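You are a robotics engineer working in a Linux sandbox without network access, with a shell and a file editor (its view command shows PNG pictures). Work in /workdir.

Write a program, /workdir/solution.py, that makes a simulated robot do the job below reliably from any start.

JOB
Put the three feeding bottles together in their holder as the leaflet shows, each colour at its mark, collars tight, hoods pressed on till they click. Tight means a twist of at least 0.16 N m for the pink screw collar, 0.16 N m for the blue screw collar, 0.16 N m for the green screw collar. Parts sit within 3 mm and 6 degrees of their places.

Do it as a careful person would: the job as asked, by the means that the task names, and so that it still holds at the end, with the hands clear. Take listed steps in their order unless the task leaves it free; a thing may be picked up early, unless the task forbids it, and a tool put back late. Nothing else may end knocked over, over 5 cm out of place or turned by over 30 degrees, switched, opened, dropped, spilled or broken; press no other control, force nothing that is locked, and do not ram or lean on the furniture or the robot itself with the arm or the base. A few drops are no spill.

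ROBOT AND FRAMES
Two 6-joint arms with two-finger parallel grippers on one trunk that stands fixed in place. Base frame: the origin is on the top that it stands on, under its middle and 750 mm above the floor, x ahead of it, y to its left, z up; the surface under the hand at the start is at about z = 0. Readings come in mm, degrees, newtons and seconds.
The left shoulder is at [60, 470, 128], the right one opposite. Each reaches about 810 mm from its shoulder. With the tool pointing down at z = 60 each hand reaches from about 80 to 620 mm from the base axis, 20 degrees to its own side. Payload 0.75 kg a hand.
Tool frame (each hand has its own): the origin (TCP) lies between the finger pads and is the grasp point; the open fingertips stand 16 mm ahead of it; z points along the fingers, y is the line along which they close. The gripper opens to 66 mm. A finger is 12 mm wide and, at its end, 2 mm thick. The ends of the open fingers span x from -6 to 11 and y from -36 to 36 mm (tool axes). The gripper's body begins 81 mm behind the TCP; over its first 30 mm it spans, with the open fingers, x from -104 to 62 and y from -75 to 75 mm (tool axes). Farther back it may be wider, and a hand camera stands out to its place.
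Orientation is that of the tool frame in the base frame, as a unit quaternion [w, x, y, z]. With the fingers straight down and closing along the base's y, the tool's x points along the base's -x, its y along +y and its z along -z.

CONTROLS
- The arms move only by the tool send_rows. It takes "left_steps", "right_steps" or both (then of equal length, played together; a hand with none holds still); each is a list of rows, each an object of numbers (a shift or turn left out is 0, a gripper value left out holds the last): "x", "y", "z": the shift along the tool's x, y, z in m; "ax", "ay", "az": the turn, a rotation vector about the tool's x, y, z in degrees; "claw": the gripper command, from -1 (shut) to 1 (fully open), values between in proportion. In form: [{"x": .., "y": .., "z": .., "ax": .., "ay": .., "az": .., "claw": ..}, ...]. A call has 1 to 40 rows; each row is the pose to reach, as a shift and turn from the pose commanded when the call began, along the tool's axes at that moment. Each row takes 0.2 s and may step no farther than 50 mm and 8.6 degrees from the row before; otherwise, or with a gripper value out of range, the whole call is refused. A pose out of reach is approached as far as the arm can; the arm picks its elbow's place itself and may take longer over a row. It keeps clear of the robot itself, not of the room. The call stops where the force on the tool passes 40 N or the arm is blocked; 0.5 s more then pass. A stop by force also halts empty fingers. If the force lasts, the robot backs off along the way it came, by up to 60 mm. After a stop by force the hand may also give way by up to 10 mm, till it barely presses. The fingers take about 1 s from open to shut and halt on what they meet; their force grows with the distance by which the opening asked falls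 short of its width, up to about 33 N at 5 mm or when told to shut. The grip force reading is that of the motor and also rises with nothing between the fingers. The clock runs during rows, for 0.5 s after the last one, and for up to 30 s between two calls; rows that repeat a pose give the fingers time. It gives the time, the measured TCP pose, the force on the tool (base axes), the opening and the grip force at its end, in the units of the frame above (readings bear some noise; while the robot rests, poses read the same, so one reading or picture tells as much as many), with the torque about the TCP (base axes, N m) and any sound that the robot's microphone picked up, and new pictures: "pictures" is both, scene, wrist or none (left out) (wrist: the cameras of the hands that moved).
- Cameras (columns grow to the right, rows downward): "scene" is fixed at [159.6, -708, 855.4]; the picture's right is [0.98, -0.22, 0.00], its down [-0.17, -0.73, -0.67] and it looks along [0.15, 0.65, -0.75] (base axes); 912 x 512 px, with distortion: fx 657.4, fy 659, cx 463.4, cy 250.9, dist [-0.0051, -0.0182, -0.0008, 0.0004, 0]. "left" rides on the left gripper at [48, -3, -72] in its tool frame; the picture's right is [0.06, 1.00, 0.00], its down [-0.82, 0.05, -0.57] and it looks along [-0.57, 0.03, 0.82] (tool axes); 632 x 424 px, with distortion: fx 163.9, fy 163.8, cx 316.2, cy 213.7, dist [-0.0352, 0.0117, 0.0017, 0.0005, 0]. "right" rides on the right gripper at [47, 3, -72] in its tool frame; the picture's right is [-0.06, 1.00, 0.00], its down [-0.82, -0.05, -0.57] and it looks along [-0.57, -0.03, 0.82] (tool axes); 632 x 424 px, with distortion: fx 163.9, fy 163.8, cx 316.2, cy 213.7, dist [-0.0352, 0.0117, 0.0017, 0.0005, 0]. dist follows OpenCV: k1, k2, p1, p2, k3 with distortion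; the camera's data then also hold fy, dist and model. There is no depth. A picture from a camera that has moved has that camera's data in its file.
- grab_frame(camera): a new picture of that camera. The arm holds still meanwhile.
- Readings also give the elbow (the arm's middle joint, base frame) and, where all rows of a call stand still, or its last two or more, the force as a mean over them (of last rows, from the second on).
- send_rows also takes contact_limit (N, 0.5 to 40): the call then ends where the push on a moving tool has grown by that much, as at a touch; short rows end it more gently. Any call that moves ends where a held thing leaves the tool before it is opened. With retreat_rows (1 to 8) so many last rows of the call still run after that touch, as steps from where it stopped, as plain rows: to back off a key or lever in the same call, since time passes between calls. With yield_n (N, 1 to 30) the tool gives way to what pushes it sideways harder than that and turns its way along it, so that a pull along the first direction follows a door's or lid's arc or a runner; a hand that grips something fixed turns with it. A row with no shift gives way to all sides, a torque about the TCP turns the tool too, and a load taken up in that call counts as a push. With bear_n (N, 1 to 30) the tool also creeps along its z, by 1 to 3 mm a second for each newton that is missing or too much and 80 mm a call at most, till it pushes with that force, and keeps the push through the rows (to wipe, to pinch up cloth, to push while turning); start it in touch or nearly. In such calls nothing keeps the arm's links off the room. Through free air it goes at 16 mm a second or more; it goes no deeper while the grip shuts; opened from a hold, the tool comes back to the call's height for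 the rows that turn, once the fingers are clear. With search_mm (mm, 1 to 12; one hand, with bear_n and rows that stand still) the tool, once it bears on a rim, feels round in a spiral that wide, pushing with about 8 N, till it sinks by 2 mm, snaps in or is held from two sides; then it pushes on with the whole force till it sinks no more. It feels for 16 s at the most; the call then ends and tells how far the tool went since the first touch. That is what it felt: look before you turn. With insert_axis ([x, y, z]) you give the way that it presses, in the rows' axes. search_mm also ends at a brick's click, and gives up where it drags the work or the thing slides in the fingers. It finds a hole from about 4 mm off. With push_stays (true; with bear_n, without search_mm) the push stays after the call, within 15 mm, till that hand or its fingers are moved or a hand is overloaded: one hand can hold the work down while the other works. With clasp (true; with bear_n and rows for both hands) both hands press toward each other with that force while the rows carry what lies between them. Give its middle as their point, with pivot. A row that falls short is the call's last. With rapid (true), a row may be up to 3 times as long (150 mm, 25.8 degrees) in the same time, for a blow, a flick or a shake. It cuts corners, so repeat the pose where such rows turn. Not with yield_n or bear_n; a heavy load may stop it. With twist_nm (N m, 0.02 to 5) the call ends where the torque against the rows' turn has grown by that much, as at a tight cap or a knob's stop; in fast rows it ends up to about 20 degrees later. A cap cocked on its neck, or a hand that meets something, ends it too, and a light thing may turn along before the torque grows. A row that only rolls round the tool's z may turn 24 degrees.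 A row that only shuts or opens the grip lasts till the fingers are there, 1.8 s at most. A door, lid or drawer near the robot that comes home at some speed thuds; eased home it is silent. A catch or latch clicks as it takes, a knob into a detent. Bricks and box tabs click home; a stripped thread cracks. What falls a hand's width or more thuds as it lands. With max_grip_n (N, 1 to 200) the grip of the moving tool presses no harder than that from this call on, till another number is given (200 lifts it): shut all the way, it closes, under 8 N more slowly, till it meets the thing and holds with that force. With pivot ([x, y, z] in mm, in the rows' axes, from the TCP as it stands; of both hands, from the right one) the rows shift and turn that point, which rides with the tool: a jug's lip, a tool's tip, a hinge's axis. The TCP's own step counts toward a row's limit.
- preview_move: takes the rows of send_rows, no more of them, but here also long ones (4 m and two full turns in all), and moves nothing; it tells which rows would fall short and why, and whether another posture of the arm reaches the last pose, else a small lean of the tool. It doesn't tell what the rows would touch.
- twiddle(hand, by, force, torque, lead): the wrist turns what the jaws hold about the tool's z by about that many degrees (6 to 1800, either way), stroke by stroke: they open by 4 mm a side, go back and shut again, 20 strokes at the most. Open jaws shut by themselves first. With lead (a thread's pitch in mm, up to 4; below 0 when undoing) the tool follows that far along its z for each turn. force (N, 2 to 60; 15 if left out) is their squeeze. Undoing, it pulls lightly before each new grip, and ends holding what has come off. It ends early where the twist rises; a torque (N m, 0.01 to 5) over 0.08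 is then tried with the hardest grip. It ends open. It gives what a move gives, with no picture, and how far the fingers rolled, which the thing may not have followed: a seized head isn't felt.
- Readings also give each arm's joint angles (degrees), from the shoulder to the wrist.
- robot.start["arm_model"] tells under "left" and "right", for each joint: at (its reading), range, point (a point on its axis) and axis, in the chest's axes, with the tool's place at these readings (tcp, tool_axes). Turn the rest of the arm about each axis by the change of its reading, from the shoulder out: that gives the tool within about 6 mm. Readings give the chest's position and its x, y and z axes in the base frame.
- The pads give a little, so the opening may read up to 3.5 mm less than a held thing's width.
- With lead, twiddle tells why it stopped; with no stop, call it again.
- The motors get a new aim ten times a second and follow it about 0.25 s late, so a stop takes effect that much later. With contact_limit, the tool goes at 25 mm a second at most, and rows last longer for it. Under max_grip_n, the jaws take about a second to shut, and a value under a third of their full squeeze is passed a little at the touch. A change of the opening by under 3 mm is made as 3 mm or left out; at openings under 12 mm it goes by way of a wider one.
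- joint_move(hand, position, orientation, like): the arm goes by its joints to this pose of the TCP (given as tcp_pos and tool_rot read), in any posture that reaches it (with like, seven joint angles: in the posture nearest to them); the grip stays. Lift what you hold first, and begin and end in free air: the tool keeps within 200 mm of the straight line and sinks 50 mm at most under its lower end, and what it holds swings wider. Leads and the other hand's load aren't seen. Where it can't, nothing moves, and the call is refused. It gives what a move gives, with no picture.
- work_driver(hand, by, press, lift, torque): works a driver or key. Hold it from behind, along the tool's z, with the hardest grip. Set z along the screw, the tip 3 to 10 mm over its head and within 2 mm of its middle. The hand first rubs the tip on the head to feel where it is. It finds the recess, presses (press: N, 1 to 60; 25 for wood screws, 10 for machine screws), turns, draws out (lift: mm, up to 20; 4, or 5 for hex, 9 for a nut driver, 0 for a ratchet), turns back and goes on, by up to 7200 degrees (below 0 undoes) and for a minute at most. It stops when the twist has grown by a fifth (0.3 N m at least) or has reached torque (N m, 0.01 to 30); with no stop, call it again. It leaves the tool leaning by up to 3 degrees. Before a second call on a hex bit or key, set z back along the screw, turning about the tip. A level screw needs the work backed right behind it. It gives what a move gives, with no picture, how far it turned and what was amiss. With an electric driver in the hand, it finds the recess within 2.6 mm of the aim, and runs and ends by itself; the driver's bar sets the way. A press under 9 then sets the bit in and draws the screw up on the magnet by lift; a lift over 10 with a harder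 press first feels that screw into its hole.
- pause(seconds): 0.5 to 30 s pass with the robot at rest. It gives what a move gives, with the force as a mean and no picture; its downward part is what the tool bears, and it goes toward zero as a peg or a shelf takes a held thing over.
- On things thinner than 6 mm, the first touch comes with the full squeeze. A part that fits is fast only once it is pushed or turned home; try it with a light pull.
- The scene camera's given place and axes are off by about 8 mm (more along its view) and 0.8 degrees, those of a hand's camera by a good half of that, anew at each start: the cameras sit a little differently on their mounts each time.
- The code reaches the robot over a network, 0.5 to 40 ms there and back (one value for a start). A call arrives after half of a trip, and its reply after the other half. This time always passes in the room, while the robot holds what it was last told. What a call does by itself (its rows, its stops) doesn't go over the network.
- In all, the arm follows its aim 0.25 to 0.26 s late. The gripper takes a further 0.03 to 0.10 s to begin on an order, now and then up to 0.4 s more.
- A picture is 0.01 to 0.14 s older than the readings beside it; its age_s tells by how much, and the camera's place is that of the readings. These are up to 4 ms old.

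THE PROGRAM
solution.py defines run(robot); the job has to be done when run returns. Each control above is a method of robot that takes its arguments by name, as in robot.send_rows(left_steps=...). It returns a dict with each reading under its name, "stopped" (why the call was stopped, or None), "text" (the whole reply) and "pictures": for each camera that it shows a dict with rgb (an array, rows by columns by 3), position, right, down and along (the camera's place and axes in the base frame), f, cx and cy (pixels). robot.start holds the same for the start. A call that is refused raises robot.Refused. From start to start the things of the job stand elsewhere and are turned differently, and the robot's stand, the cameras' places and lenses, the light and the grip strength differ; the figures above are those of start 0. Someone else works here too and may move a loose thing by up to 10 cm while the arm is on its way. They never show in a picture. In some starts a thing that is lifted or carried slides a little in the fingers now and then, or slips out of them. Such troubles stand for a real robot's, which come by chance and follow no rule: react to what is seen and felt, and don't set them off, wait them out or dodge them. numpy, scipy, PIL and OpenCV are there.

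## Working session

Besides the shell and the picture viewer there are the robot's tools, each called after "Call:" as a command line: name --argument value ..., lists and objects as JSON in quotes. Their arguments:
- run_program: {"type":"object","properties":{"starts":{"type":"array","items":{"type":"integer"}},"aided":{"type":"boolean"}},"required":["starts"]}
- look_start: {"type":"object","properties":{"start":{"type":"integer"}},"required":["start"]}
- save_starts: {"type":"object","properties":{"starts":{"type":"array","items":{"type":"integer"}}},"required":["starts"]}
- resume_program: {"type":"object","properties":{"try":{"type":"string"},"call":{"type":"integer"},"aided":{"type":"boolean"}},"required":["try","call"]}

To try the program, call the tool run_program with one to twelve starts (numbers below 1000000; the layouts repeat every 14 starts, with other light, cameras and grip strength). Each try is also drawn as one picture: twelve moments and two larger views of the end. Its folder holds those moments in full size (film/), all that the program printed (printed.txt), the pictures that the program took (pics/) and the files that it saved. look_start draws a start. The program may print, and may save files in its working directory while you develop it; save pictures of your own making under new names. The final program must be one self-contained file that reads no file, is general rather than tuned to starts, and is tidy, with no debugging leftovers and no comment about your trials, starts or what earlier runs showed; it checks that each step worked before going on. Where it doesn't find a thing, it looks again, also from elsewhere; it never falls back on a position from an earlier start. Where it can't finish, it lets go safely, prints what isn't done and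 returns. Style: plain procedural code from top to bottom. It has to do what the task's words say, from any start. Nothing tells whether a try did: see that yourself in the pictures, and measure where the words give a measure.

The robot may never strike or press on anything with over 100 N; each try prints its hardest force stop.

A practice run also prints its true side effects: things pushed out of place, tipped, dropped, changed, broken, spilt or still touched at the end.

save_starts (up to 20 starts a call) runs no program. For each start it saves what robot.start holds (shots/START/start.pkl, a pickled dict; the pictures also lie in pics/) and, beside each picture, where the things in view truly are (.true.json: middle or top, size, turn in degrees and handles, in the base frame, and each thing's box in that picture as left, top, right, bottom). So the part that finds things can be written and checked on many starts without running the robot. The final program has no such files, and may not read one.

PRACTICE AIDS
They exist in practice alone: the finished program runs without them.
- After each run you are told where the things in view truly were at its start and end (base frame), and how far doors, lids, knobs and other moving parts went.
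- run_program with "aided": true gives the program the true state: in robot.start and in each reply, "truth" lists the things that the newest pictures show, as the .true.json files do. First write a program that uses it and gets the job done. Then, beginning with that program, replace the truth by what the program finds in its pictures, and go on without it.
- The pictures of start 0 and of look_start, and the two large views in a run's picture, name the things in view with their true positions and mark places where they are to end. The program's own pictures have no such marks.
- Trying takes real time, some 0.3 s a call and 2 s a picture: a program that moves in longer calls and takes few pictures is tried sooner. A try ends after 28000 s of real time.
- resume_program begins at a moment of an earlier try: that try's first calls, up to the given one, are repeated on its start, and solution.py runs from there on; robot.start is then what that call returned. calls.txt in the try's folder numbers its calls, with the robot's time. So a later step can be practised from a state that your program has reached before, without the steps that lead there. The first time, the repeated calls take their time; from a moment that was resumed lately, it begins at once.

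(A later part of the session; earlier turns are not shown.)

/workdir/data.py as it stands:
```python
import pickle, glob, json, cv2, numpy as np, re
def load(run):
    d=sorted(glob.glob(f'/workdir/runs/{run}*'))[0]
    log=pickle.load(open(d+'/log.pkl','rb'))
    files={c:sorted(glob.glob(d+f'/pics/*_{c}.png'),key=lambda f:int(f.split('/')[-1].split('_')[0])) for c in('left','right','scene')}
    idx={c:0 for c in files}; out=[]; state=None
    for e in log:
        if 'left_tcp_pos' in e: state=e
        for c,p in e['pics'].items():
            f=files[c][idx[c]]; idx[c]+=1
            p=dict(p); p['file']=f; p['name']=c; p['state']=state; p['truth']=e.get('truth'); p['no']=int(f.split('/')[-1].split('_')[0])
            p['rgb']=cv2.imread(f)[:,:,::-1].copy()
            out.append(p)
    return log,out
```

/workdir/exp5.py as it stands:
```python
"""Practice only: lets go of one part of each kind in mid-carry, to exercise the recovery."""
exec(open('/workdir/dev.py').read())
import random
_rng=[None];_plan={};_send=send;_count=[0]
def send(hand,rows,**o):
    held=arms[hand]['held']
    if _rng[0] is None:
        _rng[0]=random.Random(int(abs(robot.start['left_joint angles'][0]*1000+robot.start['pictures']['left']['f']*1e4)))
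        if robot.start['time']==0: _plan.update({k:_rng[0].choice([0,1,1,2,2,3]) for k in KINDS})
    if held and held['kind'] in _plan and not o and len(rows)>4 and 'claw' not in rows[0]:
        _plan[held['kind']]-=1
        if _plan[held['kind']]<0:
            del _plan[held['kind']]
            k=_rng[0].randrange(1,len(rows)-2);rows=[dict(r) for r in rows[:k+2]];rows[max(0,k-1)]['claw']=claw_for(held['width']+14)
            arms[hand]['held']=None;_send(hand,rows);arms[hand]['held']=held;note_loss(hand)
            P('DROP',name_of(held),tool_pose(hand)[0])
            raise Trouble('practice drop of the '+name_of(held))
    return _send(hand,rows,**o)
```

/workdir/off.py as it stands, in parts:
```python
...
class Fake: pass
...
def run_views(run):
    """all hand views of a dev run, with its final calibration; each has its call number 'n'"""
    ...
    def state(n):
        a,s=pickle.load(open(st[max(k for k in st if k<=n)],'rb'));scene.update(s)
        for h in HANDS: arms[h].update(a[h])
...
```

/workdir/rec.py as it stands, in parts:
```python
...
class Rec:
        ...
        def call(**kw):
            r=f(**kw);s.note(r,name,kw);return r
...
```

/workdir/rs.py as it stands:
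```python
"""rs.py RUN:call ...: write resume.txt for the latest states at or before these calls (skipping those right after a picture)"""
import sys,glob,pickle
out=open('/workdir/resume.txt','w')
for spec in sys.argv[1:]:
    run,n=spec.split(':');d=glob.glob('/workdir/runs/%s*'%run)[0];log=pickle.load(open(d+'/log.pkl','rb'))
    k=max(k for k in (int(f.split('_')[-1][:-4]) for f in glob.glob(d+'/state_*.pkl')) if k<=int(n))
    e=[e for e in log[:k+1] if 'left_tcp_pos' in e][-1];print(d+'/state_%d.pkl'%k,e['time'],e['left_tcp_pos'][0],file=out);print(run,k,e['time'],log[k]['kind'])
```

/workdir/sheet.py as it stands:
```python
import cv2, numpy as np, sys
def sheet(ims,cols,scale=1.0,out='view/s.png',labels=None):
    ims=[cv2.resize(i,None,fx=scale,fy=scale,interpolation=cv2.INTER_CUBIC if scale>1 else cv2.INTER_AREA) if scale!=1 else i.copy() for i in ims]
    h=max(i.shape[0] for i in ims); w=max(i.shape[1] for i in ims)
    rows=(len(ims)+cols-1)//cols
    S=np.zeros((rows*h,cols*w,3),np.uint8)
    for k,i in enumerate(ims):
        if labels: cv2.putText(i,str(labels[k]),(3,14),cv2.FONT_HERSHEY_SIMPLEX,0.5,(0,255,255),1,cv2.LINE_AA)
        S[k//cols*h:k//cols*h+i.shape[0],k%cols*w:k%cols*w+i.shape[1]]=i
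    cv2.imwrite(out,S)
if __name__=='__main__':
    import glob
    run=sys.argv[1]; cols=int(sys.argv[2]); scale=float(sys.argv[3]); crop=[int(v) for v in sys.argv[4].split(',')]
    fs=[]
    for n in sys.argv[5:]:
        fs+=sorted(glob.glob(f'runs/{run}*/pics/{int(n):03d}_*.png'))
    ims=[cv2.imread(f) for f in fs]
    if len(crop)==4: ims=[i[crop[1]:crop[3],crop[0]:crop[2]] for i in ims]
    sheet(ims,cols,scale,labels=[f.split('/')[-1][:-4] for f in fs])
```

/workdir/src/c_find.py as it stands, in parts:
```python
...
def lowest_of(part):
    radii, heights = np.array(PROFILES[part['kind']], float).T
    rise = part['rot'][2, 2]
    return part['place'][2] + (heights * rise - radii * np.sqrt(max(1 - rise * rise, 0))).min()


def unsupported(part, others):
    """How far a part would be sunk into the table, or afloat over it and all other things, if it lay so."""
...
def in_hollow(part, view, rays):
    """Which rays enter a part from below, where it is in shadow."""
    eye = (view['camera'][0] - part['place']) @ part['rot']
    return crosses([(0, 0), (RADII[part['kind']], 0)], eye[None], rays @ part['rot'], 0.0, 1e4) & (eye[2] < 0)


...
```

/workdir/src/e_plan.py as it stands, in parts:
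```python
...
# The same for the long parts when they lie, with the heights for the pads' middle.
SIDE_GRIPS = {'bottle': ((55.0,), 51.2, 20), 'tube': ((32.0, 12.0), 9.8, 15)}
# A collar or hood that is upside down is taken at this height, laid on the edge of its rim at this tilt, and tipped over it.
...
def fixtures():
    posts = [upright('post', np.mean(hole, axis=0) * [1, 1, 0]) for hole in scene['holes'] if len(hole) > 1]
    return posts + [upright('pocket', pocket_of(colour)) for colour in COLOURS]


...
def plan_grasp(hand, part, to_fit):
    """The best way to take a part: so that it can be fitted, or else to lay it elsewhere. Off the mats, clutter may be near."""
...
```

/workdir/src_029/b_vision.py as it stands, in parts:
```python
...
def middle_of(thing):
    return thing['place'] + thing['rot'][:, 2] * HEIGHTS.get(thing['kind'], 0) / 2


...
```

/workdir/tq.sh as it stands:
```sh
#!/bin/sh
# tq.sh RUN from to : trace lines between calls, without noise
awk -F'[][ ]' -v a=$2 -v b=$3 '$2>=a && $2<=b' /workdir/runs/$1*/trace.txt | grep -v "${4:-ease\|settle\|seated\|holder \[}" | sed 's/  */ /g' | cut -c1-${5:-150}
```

Call:
resume_program --try "029_start406" --call 285 --aided true

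```text
start 406: the program ran to its end; ended at 727 s after 139 calls; force stops 0; side effects: none; picture: runs/033_start406/film.png
truly, at the start (base frame, mm): bottle holder middle [240.0, 117.0, 17.0], turned 71.0 degrees; pink feeding bottle middle [354.0, 406.0, 64.0], turned -89.0 degrees; air vent tube middle [296.0, 353.0, 45.0], turned 175.0 degrees; rubber teat middle [188.0, -80.0, 28.0], turned -19.0 degrees; blue feeding bottle middle [355.0, 331.0, 64.0], turned -89.0 degrees; air vent tube middle [217.0, 499.0, 45.0], turned -38.0 degrees; rubber teat middle [215.0, -147.0, 28.0], turned -91.0 degrees; green feeding bottle middle [353.0, 481.0, 64.0], turned -89.0 degrees; air vent tube middle [226.0, 303.0, 45.0], turned 56.0 degrees; rubber teat middle [232.0, -210.0, 28.0], turned -179.0 degrees; pink screw collar middle [296.0, -224.0, 21.0], turned -91.0 degrees; pink teat hood middle [388.0, -152.0, 29.0], turned -91.0 degrees; blue screw collar middle [300.0, -74.0, 21.0], turned -91.0 degrees; blue teat hood middle [386.0, -226.0, 29.0], turned -91.0 degrees; green screw collar middle [315.0, -151.0, 21.0], turned -2.0 degrees; green teat hood middle [390.0, -77.0, 29.0], turned -91.0 degrees
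truly, at the end (base frame, mm): bottle holder middle [240.0, 117.0, 17.0], turned 71.0 degrees; pink feeding bottle middle [207.0, 41.0, 67.0], turned -145.0 degrees; air vent tube middle [261.0, 195.0, 100.0], turned 119.0 degrees; rubber teat middle [207.0, 41.0, 145.0], turned -53.0 degrees; blue feeding bottle middle [234.0, 119.0, 67.0], turned -134.0 degrees; air vent tube middle [234.0, 119.0, 100.0], turned -110.0 degrees; rubber teat middle [194.0, -71.0, 28.0], turned -110.0 degrees; green feeding bottle middle [261.0, 196.0, 67.0], turned -100.0 degrees; air vent tube middle [208.0, 41.0, 100.0], turned 22.0 degrees; rubber teat middle [231.0, -211.0, 28.0], turned -179.0 degrees; pink screw collar middle [296.0, -224.0, 21.0], turned -91.0 degrees; pink teat hood middle [388.0, -151.0, 29.0], turned -91.0 degrees; blue screw collar middle [300.0, -74.0, 21.0], turned -91.0 degrees; blue teat hood middle [386.0, -226.0, 29.0], turned -91.0 degrees; green screw collar middle [315.0, -151.0, 21.0], turned -2.0 degrees; green teat hood middle [390.0, -76.0, 29.0], turned -91.0 degrees
Not done: fitting the teat for blue, green
Not done: fitting the collar for pink, blue, green
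Not done: fitting the hood for pink, blue, green
sim 727 real 258 cpu 15 calls 140 mem 119
```

Call:
resume_program --try "029_start402" --call 774 --aided true

```text
start 402: the program ran to its end; ended at 1495 s after 136 calls; force stops 0; side effects: none; picture: runs/034_start402/film.png
truly, at the start (base frame, mm): bottle holder middle [273.0, 172.0, 17.0], turned 90.0 degrees; pink feeding bottle middle [354.0, 461.0, 64.0], turned -84.0 degrees; air vent tube middle [253.0, 558.0, 45.0], turned 55.0 degrees; rubber teat middle [237.0, -38.0, 28.0], turned 101.0 degrees; blue feeding bottle middle [361.0, 387.0, 64.0], turned -84.0 degrees; air vent tube middle [195.0, 448.0, 45.0], turned -30.0 degrees; rubber teat middle [237.0, -128.0, 28.0], turned -165.0 degrees; green feeding bottle middle [346.0, 536.0, 64.0], turned -84.0 degrees; air vent tube middle [268.0, 409.0, 45.0], turned 64.0 degrees; rubber teat middle [179.0, -213.0, 24.0], turned 109.0 degrees; pink screw collar middle [303.0, -200.0, 21.0], turned -53.0 degrees; pink teat hood middle [405.0, -95.0, 29.0], turned -90.0 degrees; blue screw collar middle [335.0, -2.0, 21.0], turned 62.0 degrees; blue teat hood middle [405.0, -170.0, 29.0], turned -90.0 degrees; green screw collar middle [315.0, -95.0, 21.0], turned -90.0 degrees; green teat hood middle [405.0, -20.0, 29.0], turned -90.0 degrees
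truly, at the end (base frame, mm): bottle holder middle [273.0, 171.0, 17.0], turned 90.0 degrees; pink feeding bottle middle [266.0, 89.0, 67.0], turned 176.0 degrees; blue feeding bottle middle [267.0, 171.0, 67.0], turned 84.0 degrees; rubber teat middle [267.0, 172.0, 145.0], turned 115.0 degrees; green feeding bottle middle [267.0, 253.0, 67.0], turned -116.0 degrees; rubber teat middle [267.0, 253.0, 145.0], turned 70.0 degrees; pink screw collar middle [266.0, 89.0, 124.0], turned 136.0 degrees; pink teat hood middle [266.0, 89.0, 152.0], turned -106.0 degrees; blue screw collar middle [267.0, 171.0, 124.0], turned -158.0 degrees; blue teat hood middle [88.0, 83.0, 21.0], turned 46.0 degrees; green screw collar middle [267.0, 253.0, 124.0], turned 115.0 degrees; green teat hood middle [267.0, 252.0, 153.0], turned -123.0 degrees; lantern base middle [437.0, 166.0, 20.0], turned -88.0 degrees; teat drying board middle [321.0, -95.0, 4.0], turned -90.0 degrees; bottle drying board middle [294.0, 456.0, 23.0], turned -84.0 degrees; chayote middle [280.0, -500.0, 34.0], turned -130.0 degrees
Not done: fitting the hood for blue, green
sim 1496 real 263 cpu 8 calls 137 mem 118
```

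```bash
cd /workdir && ./tq.sh 031 0 999 "settle\|holder \[\|seated" 150 | head -48; ./tq.sh 032 0 999 "settle\|holder \[\|seated" 150 | head -4
```

```text
[344 579s] TAKE left teat [314.5 173.3 12.8] t113.5 s0.80/1.00 a102 h2.3 tries0 TRUE [311, 176, 11] t113 y-34
[347 585s] look [ 0.1 -1.2 -1.2 -0.3 0.3 -0.8] teat [314.6 172.1 11.6] t113.3 s0.78/1.00 ERR [ 3.6 -3.9 0.6] t113/113
[350 589s] ease 2 False [ 7.1 -0.4 20.7] [-4.0, 4.1, -0.6] STOP
[350 589s] TROUBLE the way to the teat is blocked
[353 593s] TAKE left teat [314.6 172.1 11.6] t113.3 s0.78/1.00 a108 h9.4 tries0 TRUE [311, 176, 11] t113 y-34
[357 598s] look [-0.2 0.1 0.5 0.2 -0. 0.1] teat [314.4 172.2 12.1] t113.4 s0.81/1.00 ERR [ 3.4 -3.8 1.1] t113/113
[360 602s] ease 2 False [ 3.8 -0.1 16.6] [-3.7, 3.6, -0.5] STOP
[360 602s] TROUBLE the way to the teat is blocked
[363 606s] TAKE left teat [314.4 172.2 12.1] t113.4 s0.81/1.00 a110 h5.7 tries0 TRUE [311, 176, 11] t113 y-34
[367 614s] look [ 0. 0.4 0.4 0.4 -0.2 0.7] teat [314.5 172.6 12.5] t113.8 s0.83/1.00 ERR [ 3.5 -3.4 1.5] t114/113
[369 617s] ease 1 True [ 0.1 0.1 -0.3] [0.3, -0.6, 1.7] 
[370 619s] ease 1 True [-0.6 0.1 0.6] [0.5, -0.9, 2.1] 
[371 621s] grip 39.4 8.6
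[372 623s] TROUBLE the teat has slipped out of the left hand
[375 626s] SEARCH [('teat', None)] [320.7 175.8 71.9]
[382 640s] found teat [325.5 167.5 13.7] t112.0 s0.82/1.00 0.84 TRUE [323, 171, 11] t112 y-16
[382 640s] TAKE left teat [325.5 167.5 13.7] t112.0 s0.82/1.00 a112 h0.9 tries0 TRUE [323, 171, 11] t112 y-16
[385 649s] look [ 0.6 -0.4 -1.7 1.1 -0.1 0. ] teat [326.1 167.1 12. ] t113.2 s0.86/1.00 ERR [ 3.1 -3.9 1. ] t113/112
[387 652s] ease 1 True [-1.1 1.2 0.7] [1.0, -0.3, 2.4] 
[392 658s] ease 1 True [-0.3 -0.7 -0.3] [1.2, -1.5, 1.7] 
[393 660s] grip 39.2 9.2
[395 662s] held [ 3.7 -1.9 -7.1 0.5 0.3 0.7] s0.65/0.72 ERR [ 0.5 -6.6 7.7] t113/113 w38.6
[395 662s] ASIDE left
[400 698s] held [-4.3 -2. 8.7 7.4 1.3 3.7] s0.54/0.83 ERR [28. 10.4 -2.5] t103/111 w38.6
[403 703s] ease 1 True [0. 0.5 1.8] [0.0, -0.1, 2.3] 
[405 706s] ease 1 True [ 0.3 -0.3 1. ] [0.1, -0.3, 1.5] 
[408 709s] look [-3.6 3.2 -1.3 3. 1.2 3.4] teat [328.7 402.5 18.9] t113.0 s0.74/1.00 ERR [ 3.7 -3.5 -0.1] t113/114
[408 709s] TAKE left teat [328.7 402.5 18.9] t113.0 s0.74/1.00 a72 h0.6 tries0 TRUE [325, 406, 19] t114 y28
[410 714s] look [-0.2 -0.3 -0.5 0.4 0.3 0.2] teat [328.5 402.2 18.4] t113.5 s0.73/1.00 ERR [ 3.5 -3.8 -0.6] t113/114
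[412 718s] ease 1 True [0.6 0.6 1.8] [4.4, -2.0, -1.8] 
[417 724s] ease 1 True [ 1.3 -0.5 0.8] [1.1, -1.5, 1.4] 
[418 726s] grip 26.2 2.1
[420 728s] held [-0.9 -0.1 0.8 -0.3 0.9 1. ] s0.75/0.84 ERR [ 3.7 -3.8 -1.9] t114/114 w24.5
[420 728s] ASIDE left
[423 754s] held [-3.4 -0. 3.8 0. -4.8 0.2] s0.69/0.82 ERR [ 2.1 -6.5 1.5] t16/20 w24.5
[425 758s] ease 1 True [-1.7 -0.8 0.4] [2.3, 0.5, 0.9] 
[428 762s] ease 1 True [1.7 2.4 1.3] [2.7, -0.7, 4.2] 
[431 765s] look [-4.1 -4.4 -8.6 3.8 -3.7 0. ] teat [329.7 397.5 24.7] t25.1 s0.55/1.00 ERR [-11.3 -21.5 -3.3] t25/0
[431 765s] TAKE left teat [329.7 397.5 24.7] t25.1 s0.55/1.00 a18 h0.6 tries2 TRUE [341, 419, 28] t0 y-7
[435 771s] found teat [345.1 413.7 28. ] t0.8 s0.83/1.00 0.85 TRUE [341, 419, 28] t0 y-7
[435 771s] TROUBLE the teat is not where it was
[438 774s] TAKE left teat [345.1 413.7 28. ] t0.8 s0.83/1.00 a0 h0.5 tries2 TRUE [341, 419, 28] t0 y-7
[441 780s] look [ 0.7 0.3 -0. -0.7 0.2 0. ] teat [345.8 414. 28. ] t0.0 s0.86/1.00 ERR [ 4.8 -5. -0. ] t0/0
[443 784s] ease 1 True [-0. 0.4 0.1] [1.2, -0.4, 2.7] 
[444 786s] ease 1 True [-0.1 0.1 0.3] [0.6, -0.2, 2.7] 
[445 788s] grip 25.1 3.8
[447 790s] held [-0.2 0.1 -1.8 -0.2 -1.1 0. ] s0.85/0.71 ERR [ 4.6 -4.6 0.7] t1/0 w25.0
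[447 790s] SET green
[256 461s] SEARCH [('tube', None)] [260. 474.4 12.3]
[262 474s] found tube [270.9 508.7 20. ] t73.2 s0.72/1.00 0.76 TRUE [266, 506, 21] t76 y-9
[262 474s] TROUBLE the tube cannot be taken as it seems to lie
[264 480s] SEARCH [('tube', None)] [259.8 475. 9.3]
```

```bash
cd /workdir && cat > t27.py <<'EOF'
exec(open("off.py").read())
V=run_views('029_start403');V.state(262);reading.update([e for e in V.log[:262] if 'left_tcp_pos' in e][-1])
a,s=pickle.load(open('runs/032_start403/state_262.pkl','rb'));scene.update(s)
p=[p for p in scene['loose'] if p['kind']=='tube'][0];print(p['place'],middle_of(p),lowest_of(p),[t['place'] for t in fixtures()][:-3])
for dz in (0,3):
  q=dict(p,place=p['place']+dz*UP);scene['loose']=[q]
  for h in (32,26,20,12,6):
    SIDE_GRIPS['tube']=((h,),9.8,15);g=plan_grasp('left',q,False);print(dz,h,g and (g['total'],g['pose'][0]))
EOF
python3 t27.py
```

```text
[259.81 475.03   9.32] [270.9  508.67  20.01] 5.122870945183506 [array([255.25, 371.75,   0.  ]), array([255.68, 446.18,   0.  ]), array([255.73, 520.96,   0.  ])]
0 32 None
0 26 None
0 20 (np.float64(4.879895003107209), array([264.03, 487.83,  25.92]))
0 12 None
0 6 None
3 32 None
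3 26 (np.float64(10.744547230633907), array([270.09, 491.03,  29.04]))
3 20 (np.float64(4.2249381674043285), array([266.43, 487.12,  28.67]))
3 12 (np.float64(2.947094446746793), array([262.38, 482.81,  27.55]))
3 6 (np.float64(2.536142764653456), array([260.97, 478.54,  26.1 ]))
```

```bash
cd /workdir && sed -i "s/'tube': ((32.0, 12.0), 9.8, 15)/'tube': ((32.0, 20.0), 9.8, 15)/" src/e_plan.py && rm -f resume.txt && cp exp5.py solution.py
```

```text
(no output)
```

Call:
run_program --starts '[410,411,412,413,414,415,416,417,418,419]' --aided true

```text
start 410: the program ran to its end; ended at 448 s after 255 calls; force stops 0; side effects: none; picture: runs/035_start410/film.png
truly, at the start (base frame, mm): bottle holder middle [227.0, 168.0, 17.0], turned -91.0 degrees; pink feeding bottle middle [370.0, 445.0, 64.0], turned -90.0 degrees; air vent tube middle [208.0, 533.0, 45.0], turned 31.0 degrees; rubber teat middle [253.0, -34.0, 28.0], turned -25.0 degrees; blue feeding bottle middle [370.0, 370.0, 64.0], turned -90.0 degrees; air vent tube middle [205.0, 405.0, 45.0], turned -135.0 degrees; rubber teat middle [182.0, -36.0, 26.0], turned 72.0 degrees; green feeding bottle middle [400.0, 547.0, 64.0], turned 11.0 degrees; air vent tube middle [279.0, 529.0, 45.0], turned 124.0 degrees; rubber teat middle [240.0, -120.0, 28.0], turned -173.0 degrees; pink screw collar middle [315.0, -170.0, 21.0], turned -90.0 degrees; pink teat hood middle [405.0, -95.0, 29.0], turned -90.0 degrees; blue screw collar middle [315.0, -20.0, 21.0], turned -90.0 degrees; blue teat hood middle [405.0, -170.0, 29.0], turned -90.0 degrees; green screw collar middle [315.0, -95.0, 21.0], turned -90.0 degrees; green teat hood middle [405.0, -20.0, 29.0], turned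 -90.0 degrees
truly, at the end (base frame, mm): bottle holder middle [227.0, 168.0, 17.0], turned -91.0 degrees; pink feeding bottle middle [233.0, 250.0, 67.0], turned -47.0 degrees; air vent tube middle [208.0, 533.0, 45.0], turned 31.0 degrees; rubber teat middle [253.0, -34.0, 28.0], turned -25.0 degrees; blue feeding bottle middle [362.0, 390.0, 64.0], turned 116.0 degrees; air vent tube middle [205.0, 405.0, 45.0], turned -135.0 degrees; rubber teat middle [182.0, -36.0, 26.0], turned 72.0 degrees; green feeding bottle middle [231.0, 86.0, 67.0], turned -89.0 degrees; air vent tube middle [279.0, 529.0, 45.0], turned 124.0 degrees; rubber teat middle [240.0, -120.0, 28.0], turned -173.0 degrees; pink screw collar middle [315.0, -170.0, 21.0], turned -90.0 degrees; pink teat hood middle [405.0, -95.0, 29.0], turned -90.0 degrees; blue screw collar middle [315.0, -20.0, 21.0], turned -90.0 degrees; blue teat hood middle [405.0, -170.0, 29.0], turned -90.0 degrees; green screw collar middle [315.0, -95.0, 21.0], turned -90.0 degrees; green teat hood middle [405.0, -20.0, 29.0], turned -90.0 degrees
practice drop of the blue bottle
the blue bottle does not sit in its place
the blue bottle is not where it was
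the fingers have missed the blue bottle
the fingers have missed the blue bottle
the fingers have missed the blue bottle
the blue bottle is not where it was
the blue bottle is not where it was
the blue bottle is not where it was
the fingers have missed the blue bottle
the fingers have missed the blue bottle
the fingers have missed the blue bottle
Not done: fitting the bottle for blue
Not done: fitting the tube for pink, blue, green
Not done: fitting the teat for pink, blue, green
Not done: fitting the collar for pink, blue, green
Not done: fitting the hood for pink, blue, green
sim 448 real 728 cpu 91 calls 256 mem 195

start 411: the program ran to its end; ended at 1354 s after 819 calls; force stops 0; side effects: none; picture: runs/035_start411/film.png
truly, at the start (base frame, mm): bottle holder middle [215.0, 156.0, 17.0], turned -39.0 degrees; pink feeding bottle middle [370.0, 445.0, 64.0], turned -90.0 degrees; air vent tube middle [203.0, 511.0, 45.0], turned -100.0 degrees; rubber teat middle [216.0, -23.0, 28.0], turned 151.0 degrees; blue feeding bottle middle [370.0, 370.0, 64.0], turned -90.0 degrees; air vent tube middle [250.0, 445.0, 45.0], turned -90.0 degrees; rubber teat middle [232.0, -95.0, 28.0], turned -90.0 degrees; green feeding bottle middle [370.0, 520.0, 64.0], turned -90.0 degrees; air vent tube middle [234.0, 374.0, 45.0], turned 30.0 degrees; rubber teat middle [224.0, -205.0, 28.0], turned -53.0 degrees; pink screw collar middle [315.0, -170.0, 21.0], turned -90.0 degrees; pink teat hood middle [405.0, -95.0, 29.0], turned -90.0 degrees; blue screw collar middle [302.0, -11.0, 21.0], turned 4.0 degrees; blue teat hood middle [405.0, -170.0, 29.0], turned -90.0 degrees; green screw collar middle [326.0, -89.0, 21.0], turned 179.0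 degrees; green teat hood middle [405.0, -20.0, 29.0], turned -90.0 degrees
truly, at the end (base frame, mm): bottle holder middle [215.0, 156.0, 17.0], turned -39.0 degrees; pink feeding bottle middle [156.0, 212.0, 67.0], turned 171.0 degrees; blue feeding bottle middle [220.0, 160.0, 67.0], turned -162.0 degrees; green feeding bottle middle [283.0, 109.0, 67.0], turned -102.0 degrees; pink screw collar middle [156.0, 212.0, 124.0], turned 76.0 degrees; pink teat hood middle [156.0, 212.0, 152.0], turned -68.0 degrees; blue screw collar middle [220.0, 160.0, 124.0], turned 158.0 degrees; blue teat hood middle [220.0, 160.0, 152.0], turned -93.0 degrees; green screw collar middle [283.0, 109.0, 124.0], turned 16.0 degrees; green teat hood middle [283.0, 109.0, 152.0], turned -75.0 degrees; lantern base middle [445.0, 175.0, 20.0], turned -90.0 degrees; teat drying board middle [321.0, -94.0, 4.0], turned -90.0 degrees; bottle drying board middle [309.0, 445.0, 23.0], turned -90.0 degrees; rice bowl middle [480.0, -340.0, 32.0], turned -90.0 degrees; chayote middle [280.0, -500.0, 34.0], turned -130.0 degrees; white basket middle [310.0, -480.0, 28.0], turned -90.0 degrees
practice drop of the blue bottle
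practice drop of the tube
practice drop of the teat
practice drop of the pink collar
the green collar is not where it was
practice drop of the green hood
sim 1354 real 1834 cpu 111 calls 820 mem 194

start 412: the program ran to its end; ended at 992 s after 396 calls; force stops 0; side effects: bb bottle1 on the floor; picture: runs/035_start412/film.png
truly, at the start (base frame, mm): bottle holder middle [268.0, 167.0, 17.0], turned -91.0 degrees; pink feeding bottle middle [370.0, 445.0, 64.0], turned -90.0 degrees; air vent tube middle [213.0, 444.0, 45.0], turned -15.0 degrees; rubber teat middle [242.0, -13.0, 28.0], turned 48.0 degrees; blue feeding bottle middle [370.0, 370.0, 64.0], turned -90.0 degrees; air vent tube middle [279.0, 459.0, 45.0], turned -75.0 degrees; rubber teat middle [217.0, -105.0, 28.0], turned -98.0 degrees; green feeding bottle middle [372.0, 535.0, 64.0], turned 128.0 degrees; air vent tube middle [181.0, 539.0, 37.0], turned -58.0 degrees; rubber teat middle [188.0, -162.0, 28.0], turned -109.0 degrees; pink screw collar middle [289.0, -190.0, 21.0], turned -98.0 degrees; pink teat hood middle [388.0, -128.0, 29.0], turned -98.0 degrees; blue screw collar middle [309.0, -41.0, 21.0], turned -98.0 degrees; blue teat hood middle [378.0, -202.0, 29.0], turned -98.0 degrees; green screw collar middle [299.0, -116.0, 21.0], turned -98.0 degrees; green teat hood middle [398.0, -53.0, 29.0], turned -98.0 degrees
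truly, at the end (base frame, mm): bottle holder middle [268.0, 167.0, 17.0], turned -91.0 degrees; pink feeding bottle middle [275.0, 248.0, 67.0], turned -148.0 degrees; air vent tube middle [213.0, 444.0, 45.0], turned -15.0 degrees; rubber teat middle [242.0, -13.0, 28.0], turned 48.0 degrees; air vent tube middle [279.0, 459.0, 45.0], turned -75.0 degrees; rubber teat middle [217.0, -105.0, 28.0], turned -98.0 degrees; green feeding bottle middle [272.0, 84.0, 67.0], turned 41.0 degrees; air vent tube middle [181.0, 539.0, 37.0], turned -58.0 degrees; rubber teat middle [188.0, -162.0, 28.0], turned -109.0 degrees; pink screw collar middle [289.0, -190.0, 21.0], turned -98.0 degrees; pink teat hood middle [388.0, -128.0, 29.0], turned -98.0 degrees; blue screw collar middle [309.0, -41.0, 21.0], turned -98.0 degrees; blue teat hood middle [378.0, -202.0, 29.0], turned -98.0 degrees; green screw collar middle [299.0, -116.0, 21.0], turned -98.0 degrees; green teat hood middle [398.0, -53.0, 29.0], turned -98.0 degrees; teat drying board middle [304.0, -116.0, 4.0], turned -98.0 degrees
practice drop of the blue bottle
not to be found: blue bottle
not to be found: blue bottle
not to be found: blue bottle
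Not done: fitting the bottle for blue
Not done: fitting the tube for pink, blue, green
Not done: fitting the teat for pink, blue, green
Not done: fitting the collar for pink, blue, green
Not done: fitting the hood for pink, blue, green
sim 992 real 1171 cpu 90 calls 397 mem 194

start 413: the program ran to its end; ended at 3964 s after 1878 calls; force stops 0; side effects: none; picture: runs/035_start413/film.png
truly, at the start (base frame, mm): bottle holder middle [212.0, 190.0, 17.0], turned 124.0 degrees; pink feeding bottle middle [370.0, 445.0, 64.0], turned -90.0 degrees; air vent tube middle [282.0, 540.0, 45.0], turned 119.0 degrees; rubber teat middle [208.0, -30.0, 28.0], turned -58.0 degrees; blue feeding bottle middle [370.0, 370.0, 64.0], turned -90.0 degrees; air vent tube middle [203.0, 453.0, 18.0], turned 64.0 degrees; rubber teat middle [202.0, -105.0, 28.0], turned -141.0 degrees; green feeding bottle middle [405.0, 516.0, 64.0], turned -94.0 degrees; air vent tube middle [228.0, 359.0, 45.0], turned 173.0 degrees; rubber teat middle [180.0, -195.0, 28.0], turned -152.0 degrees; pink screw collar middle [285.0, -192.0, 21.0], turned 92.0 degrees; pink teat hood middle [392.0, -124.0, 29.0], turned -88.0 degrees; blue screw collar middle [283.0, -28.0, 21.0], turned 80.0 degrees; blue teat hood middle [394.0, -199.0, 29.0], turned -88.0 degrees; green screw collar middle [302.0, -127.0, 21.0], turned -88.0 degrees; green teat hood middle [390.0, -49.0, 29.0], turned -88.0 degrees
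truly, at the end (base frame, mm): bottle holder middle [213.0, 190.0, 17.0], turned 124.0 degrees; pink feeding bottle middle [253.0, 119.0, 67.0], turned 172.0 degrees; blue feeding bottle middle [208.0, 186.0, 67.0], turned -81.0 degrees; rubber teat middle [254.0, 119.0, 145.0], turned 177.0 degrees; green feeding bottle middle [162.0, 255.0, 67.0], turned 125.0 degrees; rubber teat middle [162.0, 255.0, 145.0], turned 2.0 degrees; pink screw collar middle [253.0, 119.0, 124.0], turned -72.0 degrees; pink teat hood middle [392.0, -124.0, 29.0], turned -88.0 degrees; blue screw collar middle [208.0, 186.0, 124.0], turned 66.0 degrees; blue teat hood middle [208.0, 186.0, 152.0], turned 40.0 degrees; green screw collar middle [162.0, 255.0, 124.0], turned -171.0 degrees; green teat hood middle [338.0, 105.0, 22.0], turned -31.0 degrees; teat drying board middle [307.0, -126.0, 4.0], turned -88.0 degrees; lantern base middle [436.0, 171.0, 20.0], turned -93.0 degrees; bottle drying board middle [320.0, 444.0, 23.0], turned -89.0 degrees; chayote middle [280.0, -500.0, 34.0], turned -130.0 degrees
practice drop of the blue bottle
the blue bottle does not sit in its place
practice drop of the tube
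the teat is not where it was
practice drop of the teat
the teat is not where it was
the teat is not where it was
things have moved round the teat
the teat is not where it was
the teat is not where it was
practice drop of the blue collar
the pink collar is not where it was
the pink collar is not where it was
the pink collar is not where it was
the blue collar is not where it was
practice drop of the green hood
the pink hood is not where it was
the pink hood is not where it was
the pink hood is not where it was
the pink hood is not where it was
the pink hood is not where it was
the pink hood is not where it was
the pink hood is not where it was
the pink hood is not where it was
the pink hood is not where it was
the pink hood is not where it was
Not done: fitting the hood for pink, green
sim 3964 real 4410 cpu 418 calls 1879 mem 212

start 414: the program ran to its end; ended at 1440 s after 865 calls; force stops 0; side effects: none; picture: runs/035_start414/film.png
truly, at the start (base frame, mm): bottle holder middle [259.0, 171.0, 17.0], turned -88.0 degrees; pink feeding bottle middle [359.0, 442.0, 64.0], turned -91.0 degrees; air vent tube middle [262.0, 515.0, 45.0], turned -139.0 degrees; rubber teat middle [246.0, 2.0, 28.0], turned -17.0 degrees; blue feeding bottle middle [358.0, 367.0, 64.0], turned -91.0 degrees; air vent tube middle [239.0, 444.0, 45.0], turned -91.0 degrees; rubber teat middle [177.0, -29.0, 24.0], turned 138.0 degrees; green feeding bottle middle [376.0, 535.0, 64.0], turned -117.0 degrees; air vent tube middle [291.0, 347.0, 45.0], turned 135.0 degrees; rubber teat middle [218.0, -147.0, 28.0], turned -32.0 degrees; pink screw collar middle [302.0, -187.0, 21.0], turned 97.0 degrees; pink teat hood middle [405.0, -95.0, 29.0],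 turned -90.0 degrees; blue screw collar middle [315.0, -20.0, 21.0], turned -90.0 degrees; blue teat hood middle [405.0, -170.0, 29.0], turned -90.0 degrees; green screw collar middle [336.0, -111.0, 21.0], turned -176.0 degrees; green teat hood middle [405.0, -20.0, 29.0], turned -90.0 degrees
truly, at the end (base frame, mm): bottle holder middle [259.0, 170.0, 17.0], turned -88.0 degrees; pink feeding bottle middle [262.0, 252.0, 67.0], turned 179.0 degrees; blue feeding bottle middle [265.0, 170.0, 67.0], turned 90.0 degrees; green feeding bottle middle [268.0, 88.0, 67.0], turned 144.0 degrees; pink screw collar middle [262.0, 252.0, 124.0], turned -68.0 degrees; pink teat hood middle [262.0, 252.0, 151.0], turned -57.0 degrees; blue screw collar middle [265.0, 170.0, 124.0], turned 91.0 degrees; blue teat hood middle [265.0, 170.0, 151.0], turned -20.0 degrees; green screw collar middle [268.0, 88.0, 124.0], turned -3.0 degrees; green teat hood middle [268.0, 88.0, 152.0], turned -124.0 degrees; bottle drying board middle [299.0, 443.0, 23.0], turned -91.0 degrees; teat drying board middle [320.0, -95.0, 4.0], turned -90.0 degrees; lantern base middle [445.0, 175.0, 20.0], turned -90.0 degrees; chayote middle [280.0, -500.0, 34.0], turned -130.0 degrees; rice bowl middle [480.0, -340.0, 32.0], turned -90.0 degrees; white basket middle [310.0, -480.0, 28.0], turned -90.0 degrees
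practice drop of the blue bottle
practice drop of the tube
practice drop of the teat
practice drop of the blue collar
the green collar is not where it was
practice drop of the green hood
the green hood does not sit in its place
sim 1440 real 2059 cpu 128 calls 866 mem 195

start 415: the program ran to its end; ended at 769 s after 303 calls; force stops 0; side effects: bb bottle2 on the floor; picture: runs/035_start415/film.png
truly, at the start (base frame, mm): bottle holder middle [261.0, 166.0, 17.0], turned -86.0 degrees; pink feeding bottle middle [370.0, 445.0, 64.0], turned -90.0 degrees; air vent tube middle [288.0, 491.0, 45.0], turned -125.0 degrees; rubber teat middle [176.0, -36.0, 24.0], turned -25.0 degrees; blue feeding bottle middle [370.0, 370.0, 64.0], turned -90.0 degrees; air vent tube middle [181.0, 372.0, 37.0], turned 151.0 degrees; rubber teat middle [251.0, -106.0, 28.0], turned -169.0 degrees; green feeding bottle middle [372.0, 550.0, 64.0], turned -106.0 degrees; air vent tube middle [305.0, 418.0, 45.0], turned 11.0 degrees; rubber teat middle [232.0, -170.0, 28.0], turned -90.0 degrees; pink screw collar middle [335.0, -199.0, 21.0], turned -34.0 degrees; pink teat hood middle [405.0, -95.0, 29.0], turned -90.0 degrees; blue screw collar middle [315.0, -20.0, 21.0], turned -90.0 degrees; blue teat hood middle [405.0, -170.0, 29.0], turned -90.0 degrees; green screw collar middle [315.0, -95.0, 21.0], turned -90.0 degrees; green teat hood middle [405.0, -20.0, 29.0], turned -90.0 degrees
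truly, at the end (base frame, mm): bottle holder middle [261.0, 166.0, 17.0], turned -86.0 degrees; pink feeding bottle middle [370.0, 445.0, 64.0], turned -90.0 degrees; air vent tube middle [288.0, 491.0, 45.0], turned -125.0 degrees; rubber teat middle [176.0, -36.0, 24.0], turned -25.0 degrees; blue feeding bottle middle [267.0, 166.0, 67.0], turned -130.0 degrees; air vent tube middle [181.0, 372.0, 37.0], turned 151.0 degrees; rubber teat middle [251.0, -106.0, 28.0], turned -169.0 degrees; green feeding bottle middle [356.0, 1332.0, -724.0], turned -178.0 degrees; air vent tube middle [305.0, 418.0, 45.0], turned 11.0 degrees; rubber teat middle [232.0, -170.0, 28.0], turned -90.0 degrees; pink screw collar middle [335.0, -199.0, 21.0], turned -34.0 degrees; pink teat hood middle [405.0, -95.0, 29.0], turned -90.0 degrees; blue screw collar middle [315.0, -20.0, 21.0], turned -90.0 degrees; blue teat hood middle [405.0, -170.0, 29.0], turned -90.0 degrees; green screw collar middle [315.0, -95.0, 21.0], turned -90.0 degrees; green teat hood middle [405.0, -20.0, 29.0], turned -90.0 degrees
the pink bottle is not where it was
practice drop of the green bottle
not to be found: green bottle
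the pink bottle is not where it was
not to be found: green bottle
Not done: fitting the bottle for pink, green
Not done: fitting the tube for pink, blue, green
Not done: fitting the teat for pink, blue, green
Not done: fitting the collar for pink, blue, green
Not done: fitting the hood for pink, blue, green
sim 769 real 1052 cpu 124 calls 304 mem 195

start 416: the program ran to its end; ended at 1250 s after 548 calls; force stops 0; side effects: bb vent0 on the floor; picture: runs/035_start416/film.png
truly, at the start (base frame, mm): bottle holder middle [273.0, 172.0, 17.0], turned 90.0 degrees; pink feeding bottle middle [354.0, 461.0, 64.0], turned -84.0 degrees; air vent tube middle [253.0, 558.0, 45.0], turned 55.0 degrees; rubber teat middle [237.0, -38.0, 28.0], turned 101.0 degrees; blue feeding bottle middle [361.0, 387.0, 64.0], turned -84.0 degrees; air vent tube middle [195.0, 448.0, 45.0], turned -30.0 degrees; rubber teat middle [237.0, -128.0, 28.0], turned -165.0 degrees; green feeding bottle middle [346.0, 536.0, 64.0], turned -84.0 degrees; air vent tube middle [268.0, 409.0, 45.0], turned 64.0 degrees; rubber teat middle [179.0, -213.0, 24.0], turned 109.0 degrees; pink screw collar middle [303.0, -200.0, 21.0], turned -53.0 degrees; pink teat hood middle [405.0, -95.0, 29.0], turned -90.0 degrees; blue screw collar middle [335.0, -2.0, 21.0], turned 62.0 degrees; blue teat hood middle [405.0, -170.0, 29.0], turned -90.0 degrees; green screw collar middle [315.0, -95.0, 21.0], turned -90.0 degrees; green teat hood middle [405.0, -20.0, 29.0], turned -90.0 degrees
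truly, at the end (base frame, mm): bottle holder middle [273.0, 172.0, 17.0], turned 90.0 degrees; pink feeding bottle middle [266.0, 90.0, 67.0], turned -151.0 degrees; rubber teat middle [237.0, -38.0, 28.0], turned 101.0 degrees; blue feeding bottle middle [266.0, 171.0, 67.0], turned -149.0 degrees; air vent tube middle [267.0, 170.0, 100.0], turned -105.0 degrees; rubber teat middle [237.0, -128.0, 28.0], turned -165.0 degrees; green feeding bottle middle [266.0, 254.0, 67.0], turned 167.0 degrees; air vent tube middle [267.0, 90.0, 100.0], turned 3.0 degrees; rubber teat middle [179.0, -213.0, 24.0], turned 109.0 degrees; pink screw collar middle [303.0, -200.0, 21.0], turned -53.0 degrees; pink teat hood middle [405.0, -95.0, 29.0], turned -90.0 degrees; blue screw collar middle [335.0, -2.0, 21.0], turned 62.0 degrees; blue teat hood middle [405.0, -170.0, 29.0], turned -90.0 degrees; green screw collar middle [315.0, -95.0, 21.0], turned -90.0 degrees; green teat hood middle [405.0, -20.0, 29.0], turned -90.0 degrees; lantern base middle [437.0, 166.0, 20.0], turned -88.0 degrees
practice drop of the blue bottle
the bottle has slipped out of the left hand
the tube is not where it was
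practice drop of the tube
the tube does not sit in its place
not to be found: tube
the tube is not where it was
not to be found: tube
not to be found: tube
Not done: fitting the tube for green
Not done: fitting the teat for pink, blue, green
Not done: fitting the collar for pink, blue, green
Not done: fitting the hood for pink, blue, green
sim 1250 real 1447 cpu 130 calls 549 mem 195

start 417: the program ran to its end; ended at 1613 s after 943 calls; force stops 0; side effects: none; picture: runs/035_start417/film.png
truly, at the start (base frame, mm): bottle holder middle [239.0, 192.0, 17.0], turned -90.0 degrees; pink feeding bottle middle [338.0, 448.0, 64.0], turned -77.0 degrees; air vent tube middle [207.0, 464.0, 19.0], turned 166.0 degrees; rubber teat middle [232.0, -17.0, 28.0], turned 14.0 degrees; blue feeding bottle middle [370.0, 370.0, 64.0], turned -90.0 degrees; air vent tube middle [248.0, 488.0, 45.0], turned -151.0 degrees; rubber teat middle [187.0, -106.0, 28.0], turned -85.0 degrees; green feeding bottle middle [370.0, 520.0, 64.0], turned -90.0 degrees; air vent tube middle [156.0, 350.0, 13.0], turned 59.0 degrees; rubber teat middle [224.0, -169.0, 28.0], turned 167.0 degrees; pink screw collar middle [306.0, -191.0, 21.0], turned 82.0 degrees; pink teat hood middle [383.0, -125.0, 29.0], turned -94.0 degrees; blue screw collar middle [298.0, -44.0, 21.0], turned -94.0 degrees; blue teat hood middle [378.0, -200.0, 29.0], turned -94.0 degrees; green screw collar middle [293.0, -119.0, 21.0], turned -94.0 degrees; green teat hood middle [388.0, -50.0, 29.0], turned -94.0 degrees
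truly, at the end (base frame, mm): bottle holder middle [239.0, 191.0, 17.0], turned -90.0 degrees; pink feeding bottle middle [245.0, 273.0, 67.0], turned 177.0 degrees; blue feeding bottle middle [245.0, 191.0, 67.0], turned -138.0 degrees; green feeding bottle middle [245.0, 109.0, 67.0], turned 175.0 degrees; pink screw collar middle [245.0, 273.0, 124.0], turned -112.0 degrees; pink teat hood middle [245.0, 273.0, 151.0], turned -85.0 degrees; blue screw collar middle [245.0, 191.0, 124.0], turned 55.0 degrees; blue teat hood middle [245.0, 191.0, 152.0], turned -27.0 degrees; green screw collar middle [245.0, 109.0, 124.0], turned 57.0 degrees; green teat hood middle [245.0, 109.0, 152.0], turned -140.0 degrees; teat drying board middle [298.0, -120.0, 4.0], turned -94.0 degrees; bottle drying board middle [310.0, 445.0, 23.0], turned -90.0 degrees; lantern base middle [433.0, 159.0, 20.0], turned -94.0 degrees; chayote middle [280.0, -500.0, 34.0], turned -130.0 degrees; rice bowl middle [480.0, -340.0, 32.0], turned -90.0 degrees; white basket middle [310.0, -480.0, 28.0], turned -90.0 degrees
practice drop of the blue bottle
practice drop of the tube
things have moved round the tube
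practice drop of the teat
the teat does not sit in its place
things have moved round the teat
things have moved round the teat
practice drop of the blue collar
practice drop of the blue hood
sim 1613 real 2215 cpu 180 calls 944 mem 194

start 418: the program ran to its end; ended at 1618 s after 956 calls; force stops 0; side effects: none; picture: runs/035_start418/film.png
truly, at the start (base frame, mm): bottle holder middle [270.0, 175.0, 17.0], turned -90.0 degrees; pink feeding bottle middle [354.0, 451.0, 64.0], turned -92.0 degrees; air vent tube middle [242.0, 549.0, 45.0], turned 24.0 degrees; rubber teat middle [209.0, 10.0, 28.0], turned 119.0 degrees; blue feeding bottle middle [351.0, 376.0, 64.0], turned -92.0 degrees; air vent tube middle [252.0, 473.0, 45.0], turned 5.0 degrees; rubber teat middle [240.0, -67.0, 28.0], turned 39.0 degrees; green feeding bottle middle [368.0, 555.0, 64.0], turned -24.0 degrees; air vent tube middle [191.0, 356.0, 45.0], turned 107.0 degrees; rubber teat middle [254.0, -202.0, 28.0], turned -13.0 degrees; pink screw collar middle [315.0, -170.0, 21.0], turned -90.0 degrees; pink teat hood middle [405.0, -95.0, 29.0], turned -90.0 degrees; blue screw collar middle [315.0, -20.0, 21.0], turned -90.0 degrees; blue teat hood middle [405.0, -170.0, 29.0], turned -90.0 degrees; green screw collar middle [315.0, -95.0, 21.0], turned -90.0 degrees; green teat hood middle [405.0, -20.0, 29.0], turned -90.0 degrees
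truly, at the end (base frame, mm): bottle holder middle [270.0, 175.0, 17.0], turned -90.0 degrees; pink feeding bottle middle [277.0, 256.0, 67.0], turned -135.0 degrees; blue feeding bottle middle [276.0, 174.0, 67.0], turned 172.0 degrees; air vent tube middle [276.0, 256.0, 100.0], turned -65.0 degrees; green feeding bottle middle [277.0, 93.0, 67.0], turned -164.0 degrees; pink screw collar middle [277.0, 256.0, 124.0], turned 109.0 degrees; pink teat hood middle [277.0, 256.0, 152.0], turned -104.0 degrees; blue screw collar middle [276.0, 174.0, 124.0], turned 97.0 degrees; blue teat hood middle [276.0, 174.0, 152.0], turned -101.0 degrees; green screw collar middle [277.0, 93.0, 124.0], turned -17.0 degrees; green teat hood middle [277.0, 93.0, 151.0], turned -102.0 degrees; lantern base middle [436.0, 192.0, 20.0], turned -89.0 degrees; teat drying board middle [320.0, -95.0, 4.0], turned -90.0 degrees; bottle drying board middle [294.0, 453.0, 23.0], turned -92.0 degrees; rice bowl middle [480.0, -340.0, 32.0], turned -90.0 degrees; chayote middle [280.0, -500.0, 34.0], turned -130.0 degrees
practice drop of the pink bottle
practice drop of the tube
practice drop of the teat
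the teat does not sit in its place
the fingers have missed the teat
practice drop of the blue collar
practice drop of the green hood
the green hood does not sit in its place
the fingers have missed the green hood
the fingers have missed the green hood
the blue hood is not where it was
sim 1618 real 2261 cpu 184 calls 957 mem 195

start 419: the program ran to its end; ended at 1029 s after 413 calls; force stops 0; side effects: none; picture: runs/035_start419/film.png
truly, at the start (base frame, mm): bottle holder middle [276.0, 178.0, 17.0], turned -90.0 degrees; pink feeding bottle middle [370.0, 445.0, 64.0], turned -90.0 degrees; air vent tube middle [289.0, 343.0, 45.0], turned 17.0 degrees; rubber teat middle [232.0, -20.0, 28.0], turned -90.0 degrees; blue feeding bottle middle [370.0, 370.0, 64.0], turned -90.0 degrees; air vent tube middle [227.0, 342.0, 45.0], turned 102.0 degrees; rubber teat middle [240.0, -111.0, 28.0], turned 106.0 degrees; green feeding bottle middle [331.0, 549.0, 64.0], turned -66.0 degrees; air vent tube middle [192.0, 435.0, 45.0], turned 103.0 degrees; rubber teat middle [215.0, -218.0, 25.0], turned 81.0 degrees; pink screw collar middle [298.0, -182.0, 21.0], turned 0.0 degrees; pink teat hood middle [405.0, -95.0, 29.0], turned -90.0 degrees; blue screw collar middle [315.0, -20.0, 21.0], turned -90.0 degrees; blue teat hood middle [405.0, -170.0, 29.0], turned -90.0 degrees; green screw collar middle [315.0, -95.0, 21.0], turned -90.0 degrees; green teat hood middle [405.0, -20.0, 29.0], turned -90.0 degrees
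truly, at the end (base frame, mm): bottle holder middle [276.0, 178.0, 17.0], turned -90.0 degrees; pink feeding bottle middle [283.0, 260.0, 67.0], turned -123.0 degrees; air vent tube middle [289.0, 343.0, 45.0], turned 17.0 degrees; rubber teat middle [232.0, -20.0, 28.0], turned -90.0 degrees; blue feeding bottle middle [283.0, 178.0, 67.0], turned -152.0 degrees; air vent tube middle [227.0, 342.0, 45.0], turned 102.0 degrees; rubber teat middle [240.0, -111.0, 28.0], turned 106.0 degrees; green feeding bottle middle [27.0, 101.0, 26.0], turned -153.0 degrees; air vent tube middle [192.0, 435.0, 45.0], turned 103.0 degrees; rubber teat middle [215.0, -218.0, 25.0], turned 81.0 degrees; pink screw collar middle [298.0, -182.0, 21.0], turned 0.0 degrees; pink teat hood middle [405.0, -95.0, 29.0], turned -90.0 degrees; blue screw collar middle [315.0, -20.0, 21.0], turned -90.0 degrees; blue teat hood middle [405.0, -170.0, 29.0], turned -90.0 degrees; green screw collar middle [315.0, -95.0, 21.0], turned -90.0 degrees; green teat hood middle [405.0, -20.0, 29.0], turned -90.0 degrees
practice drop of the green bottle
not to be found: green bottle
not to be found: green bottle
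not to be found: green bottle
Not done: fitting the bottle for green
Not done: fitting the tube for pink, blue, green
Not done: fitting the teat for pink, blue, green
Not done: fitting the collar for pink, blue, green
Not done: fitting the hood for pink, blue, green
sim 1029 real 1260 cpu 110 calls 414 mem 194
```

```bash
cd /workdir
for r in 411 413 414 415 418; do echo == $r; grep -B3 "is not where" runs/035_start$r/trace.txt | grep "GONE\|found\|TAKE" | sed 's/  */ /g' | cut -c1-140 | head -14; done
```

```text
== 411
[505 861s] TAKE right green collar [324.4 -83.9 21.5] t0.5 s0.83/1.00 a0 h0.4 tries0 TRUE [326, -89, 21] t0 y179
[509 866s] found green collar [ 349.6 -155.9 21.1] t2.8 s0.70/1.00 0.74 TRUE [349, -161, 21] t0 y-178
== 413
[442 824s] TAKE right teat [443.1 -38.1 28.9] t26.8 s0.46/0.77 a12 h2.2 tries0 TRUE [210, -27, 28] t4 y-55
[527 1025s] TAKE right teat [167.3 -62.8 14.7] t109.4 s0.59/1.00 a108 h0.4 tries0 TRUE [170, 17, 11] t113 y-158
[583 1145s] TAKE right teat [201.4 -52.4 12.9] t119.1 s0.54/1.00 a126 h1.1 tries0 TRUE [201, -53, 19] t113 y84
[823 1616s] TAKE right pink collar [ 285.6 -192.2 19.5] t1.4 s0.76/1.00 a0 h0.5 tries0 TRUE [285, -192, 21] t0 y92
[882 1763s] found pink hood [ 392. -122. 28.4] t0.8 s0.85/1.00 0.88 TRUE [392, -123, 29] t0 y-88
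[882 1763s] found pink collar [ 285.7 -192.4 19. ] t1.7 s0.78/1.00 0.78 TRUE [285, -192, 21] t0 y92
[882 1763s] TAKE right pink collar [ 285.7 -192.4 19. ] t1.7 s0.78/1.00 a0 h0.7 tries0 TRUE [285, -192, 21] t0 y92
[1206 2367s] TAKE right blue collar [283.3 -32.1 20.4] t179.7 s0.51/1.00 a132 h0.7 tries0 TRUE [284, -35, 21] t180 y-121
[1467 2892s] TAKE right pink hood [ 392.2 -122.1 28.4] t0.9 s0.88/1.00 a0 h0.6 tries0 TRUE [392, -124, 29] t0 y-88
[1511 3002s] found pink hood [ 392.6 -122.5 27.3] t0.9 s0.87/1.00 0.91 TRUE [392, -124, 29] t0 y-88
[1511 3002s] TAKE right pink hood [ 392.6 -122.5 27.3] t0.9 s0.87/1.00 a0 h0.8 tries0 TRUE [392, -124, 29] t0 y-88
[1556 3121s] found pink hood [ 392.6 -122.3 27.6] t0.7 s0.88/1.00 0.91 TRUE [392, -124, 29] t0 y-88
[1556 3121s] TAKE right pink hood [ 392.6 -122.3 27.6] t0.7 s0.88/1.00 a18 h1.6 tries0 TRUE [392, -124, 29] t0 y-88
[1600 3232s] found pink hood [ 392.3 -122.1 28. ] t0.7 s0.87/1.00 0.91 TRUE [392, -124, 29] t0 y-88
== 414
[419 708s] found blue collar [304.2 33.4 25.2] t3.3 s0.84/1.00 0.82 TRUE [303, 33, 22] t4 y-99
[419 708s] TAKE right green collar [ 338. -109.4 21.3] t0.9 s0.83/1.00 a0 h0.4 tries0 TRUE [336, -111, 21] t0 y-176
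== 415
[45 126s] found teat [180.2 301.8 21.6] t8.4 s0.72/0.53 0.73 TRUE [176, -36, 24] t17 y-25
[45 126s] found tube [181.4 -34.2 35.4] t168.7 s0.63/1.00 0.67 TRUE [181, 372, 37] t0 y151
[45 126s] TAKE left pink bottle [364.7 447.5 62.8] t1.0 s0.68/1.00 a0 h0.3 tries2 TRUE [370, 445, 64] t0 y-90
[194 486s] TROUBLE not to be found: green bottle
[196 488s] TAKE left pink bottle [507.5 493.7 31.2] t82.1 s0.67/0.51 a108 h12.2 tries0 TRUE [370, 445, 64] t0 y-90
== 418
[880 1484s] TAKE left blue hood [227.3 -23.6 29.1] t0.6 s0.82/1.00 a0 h0.5 tries2 TRUE [232, -22, 29] t0 y-82
```

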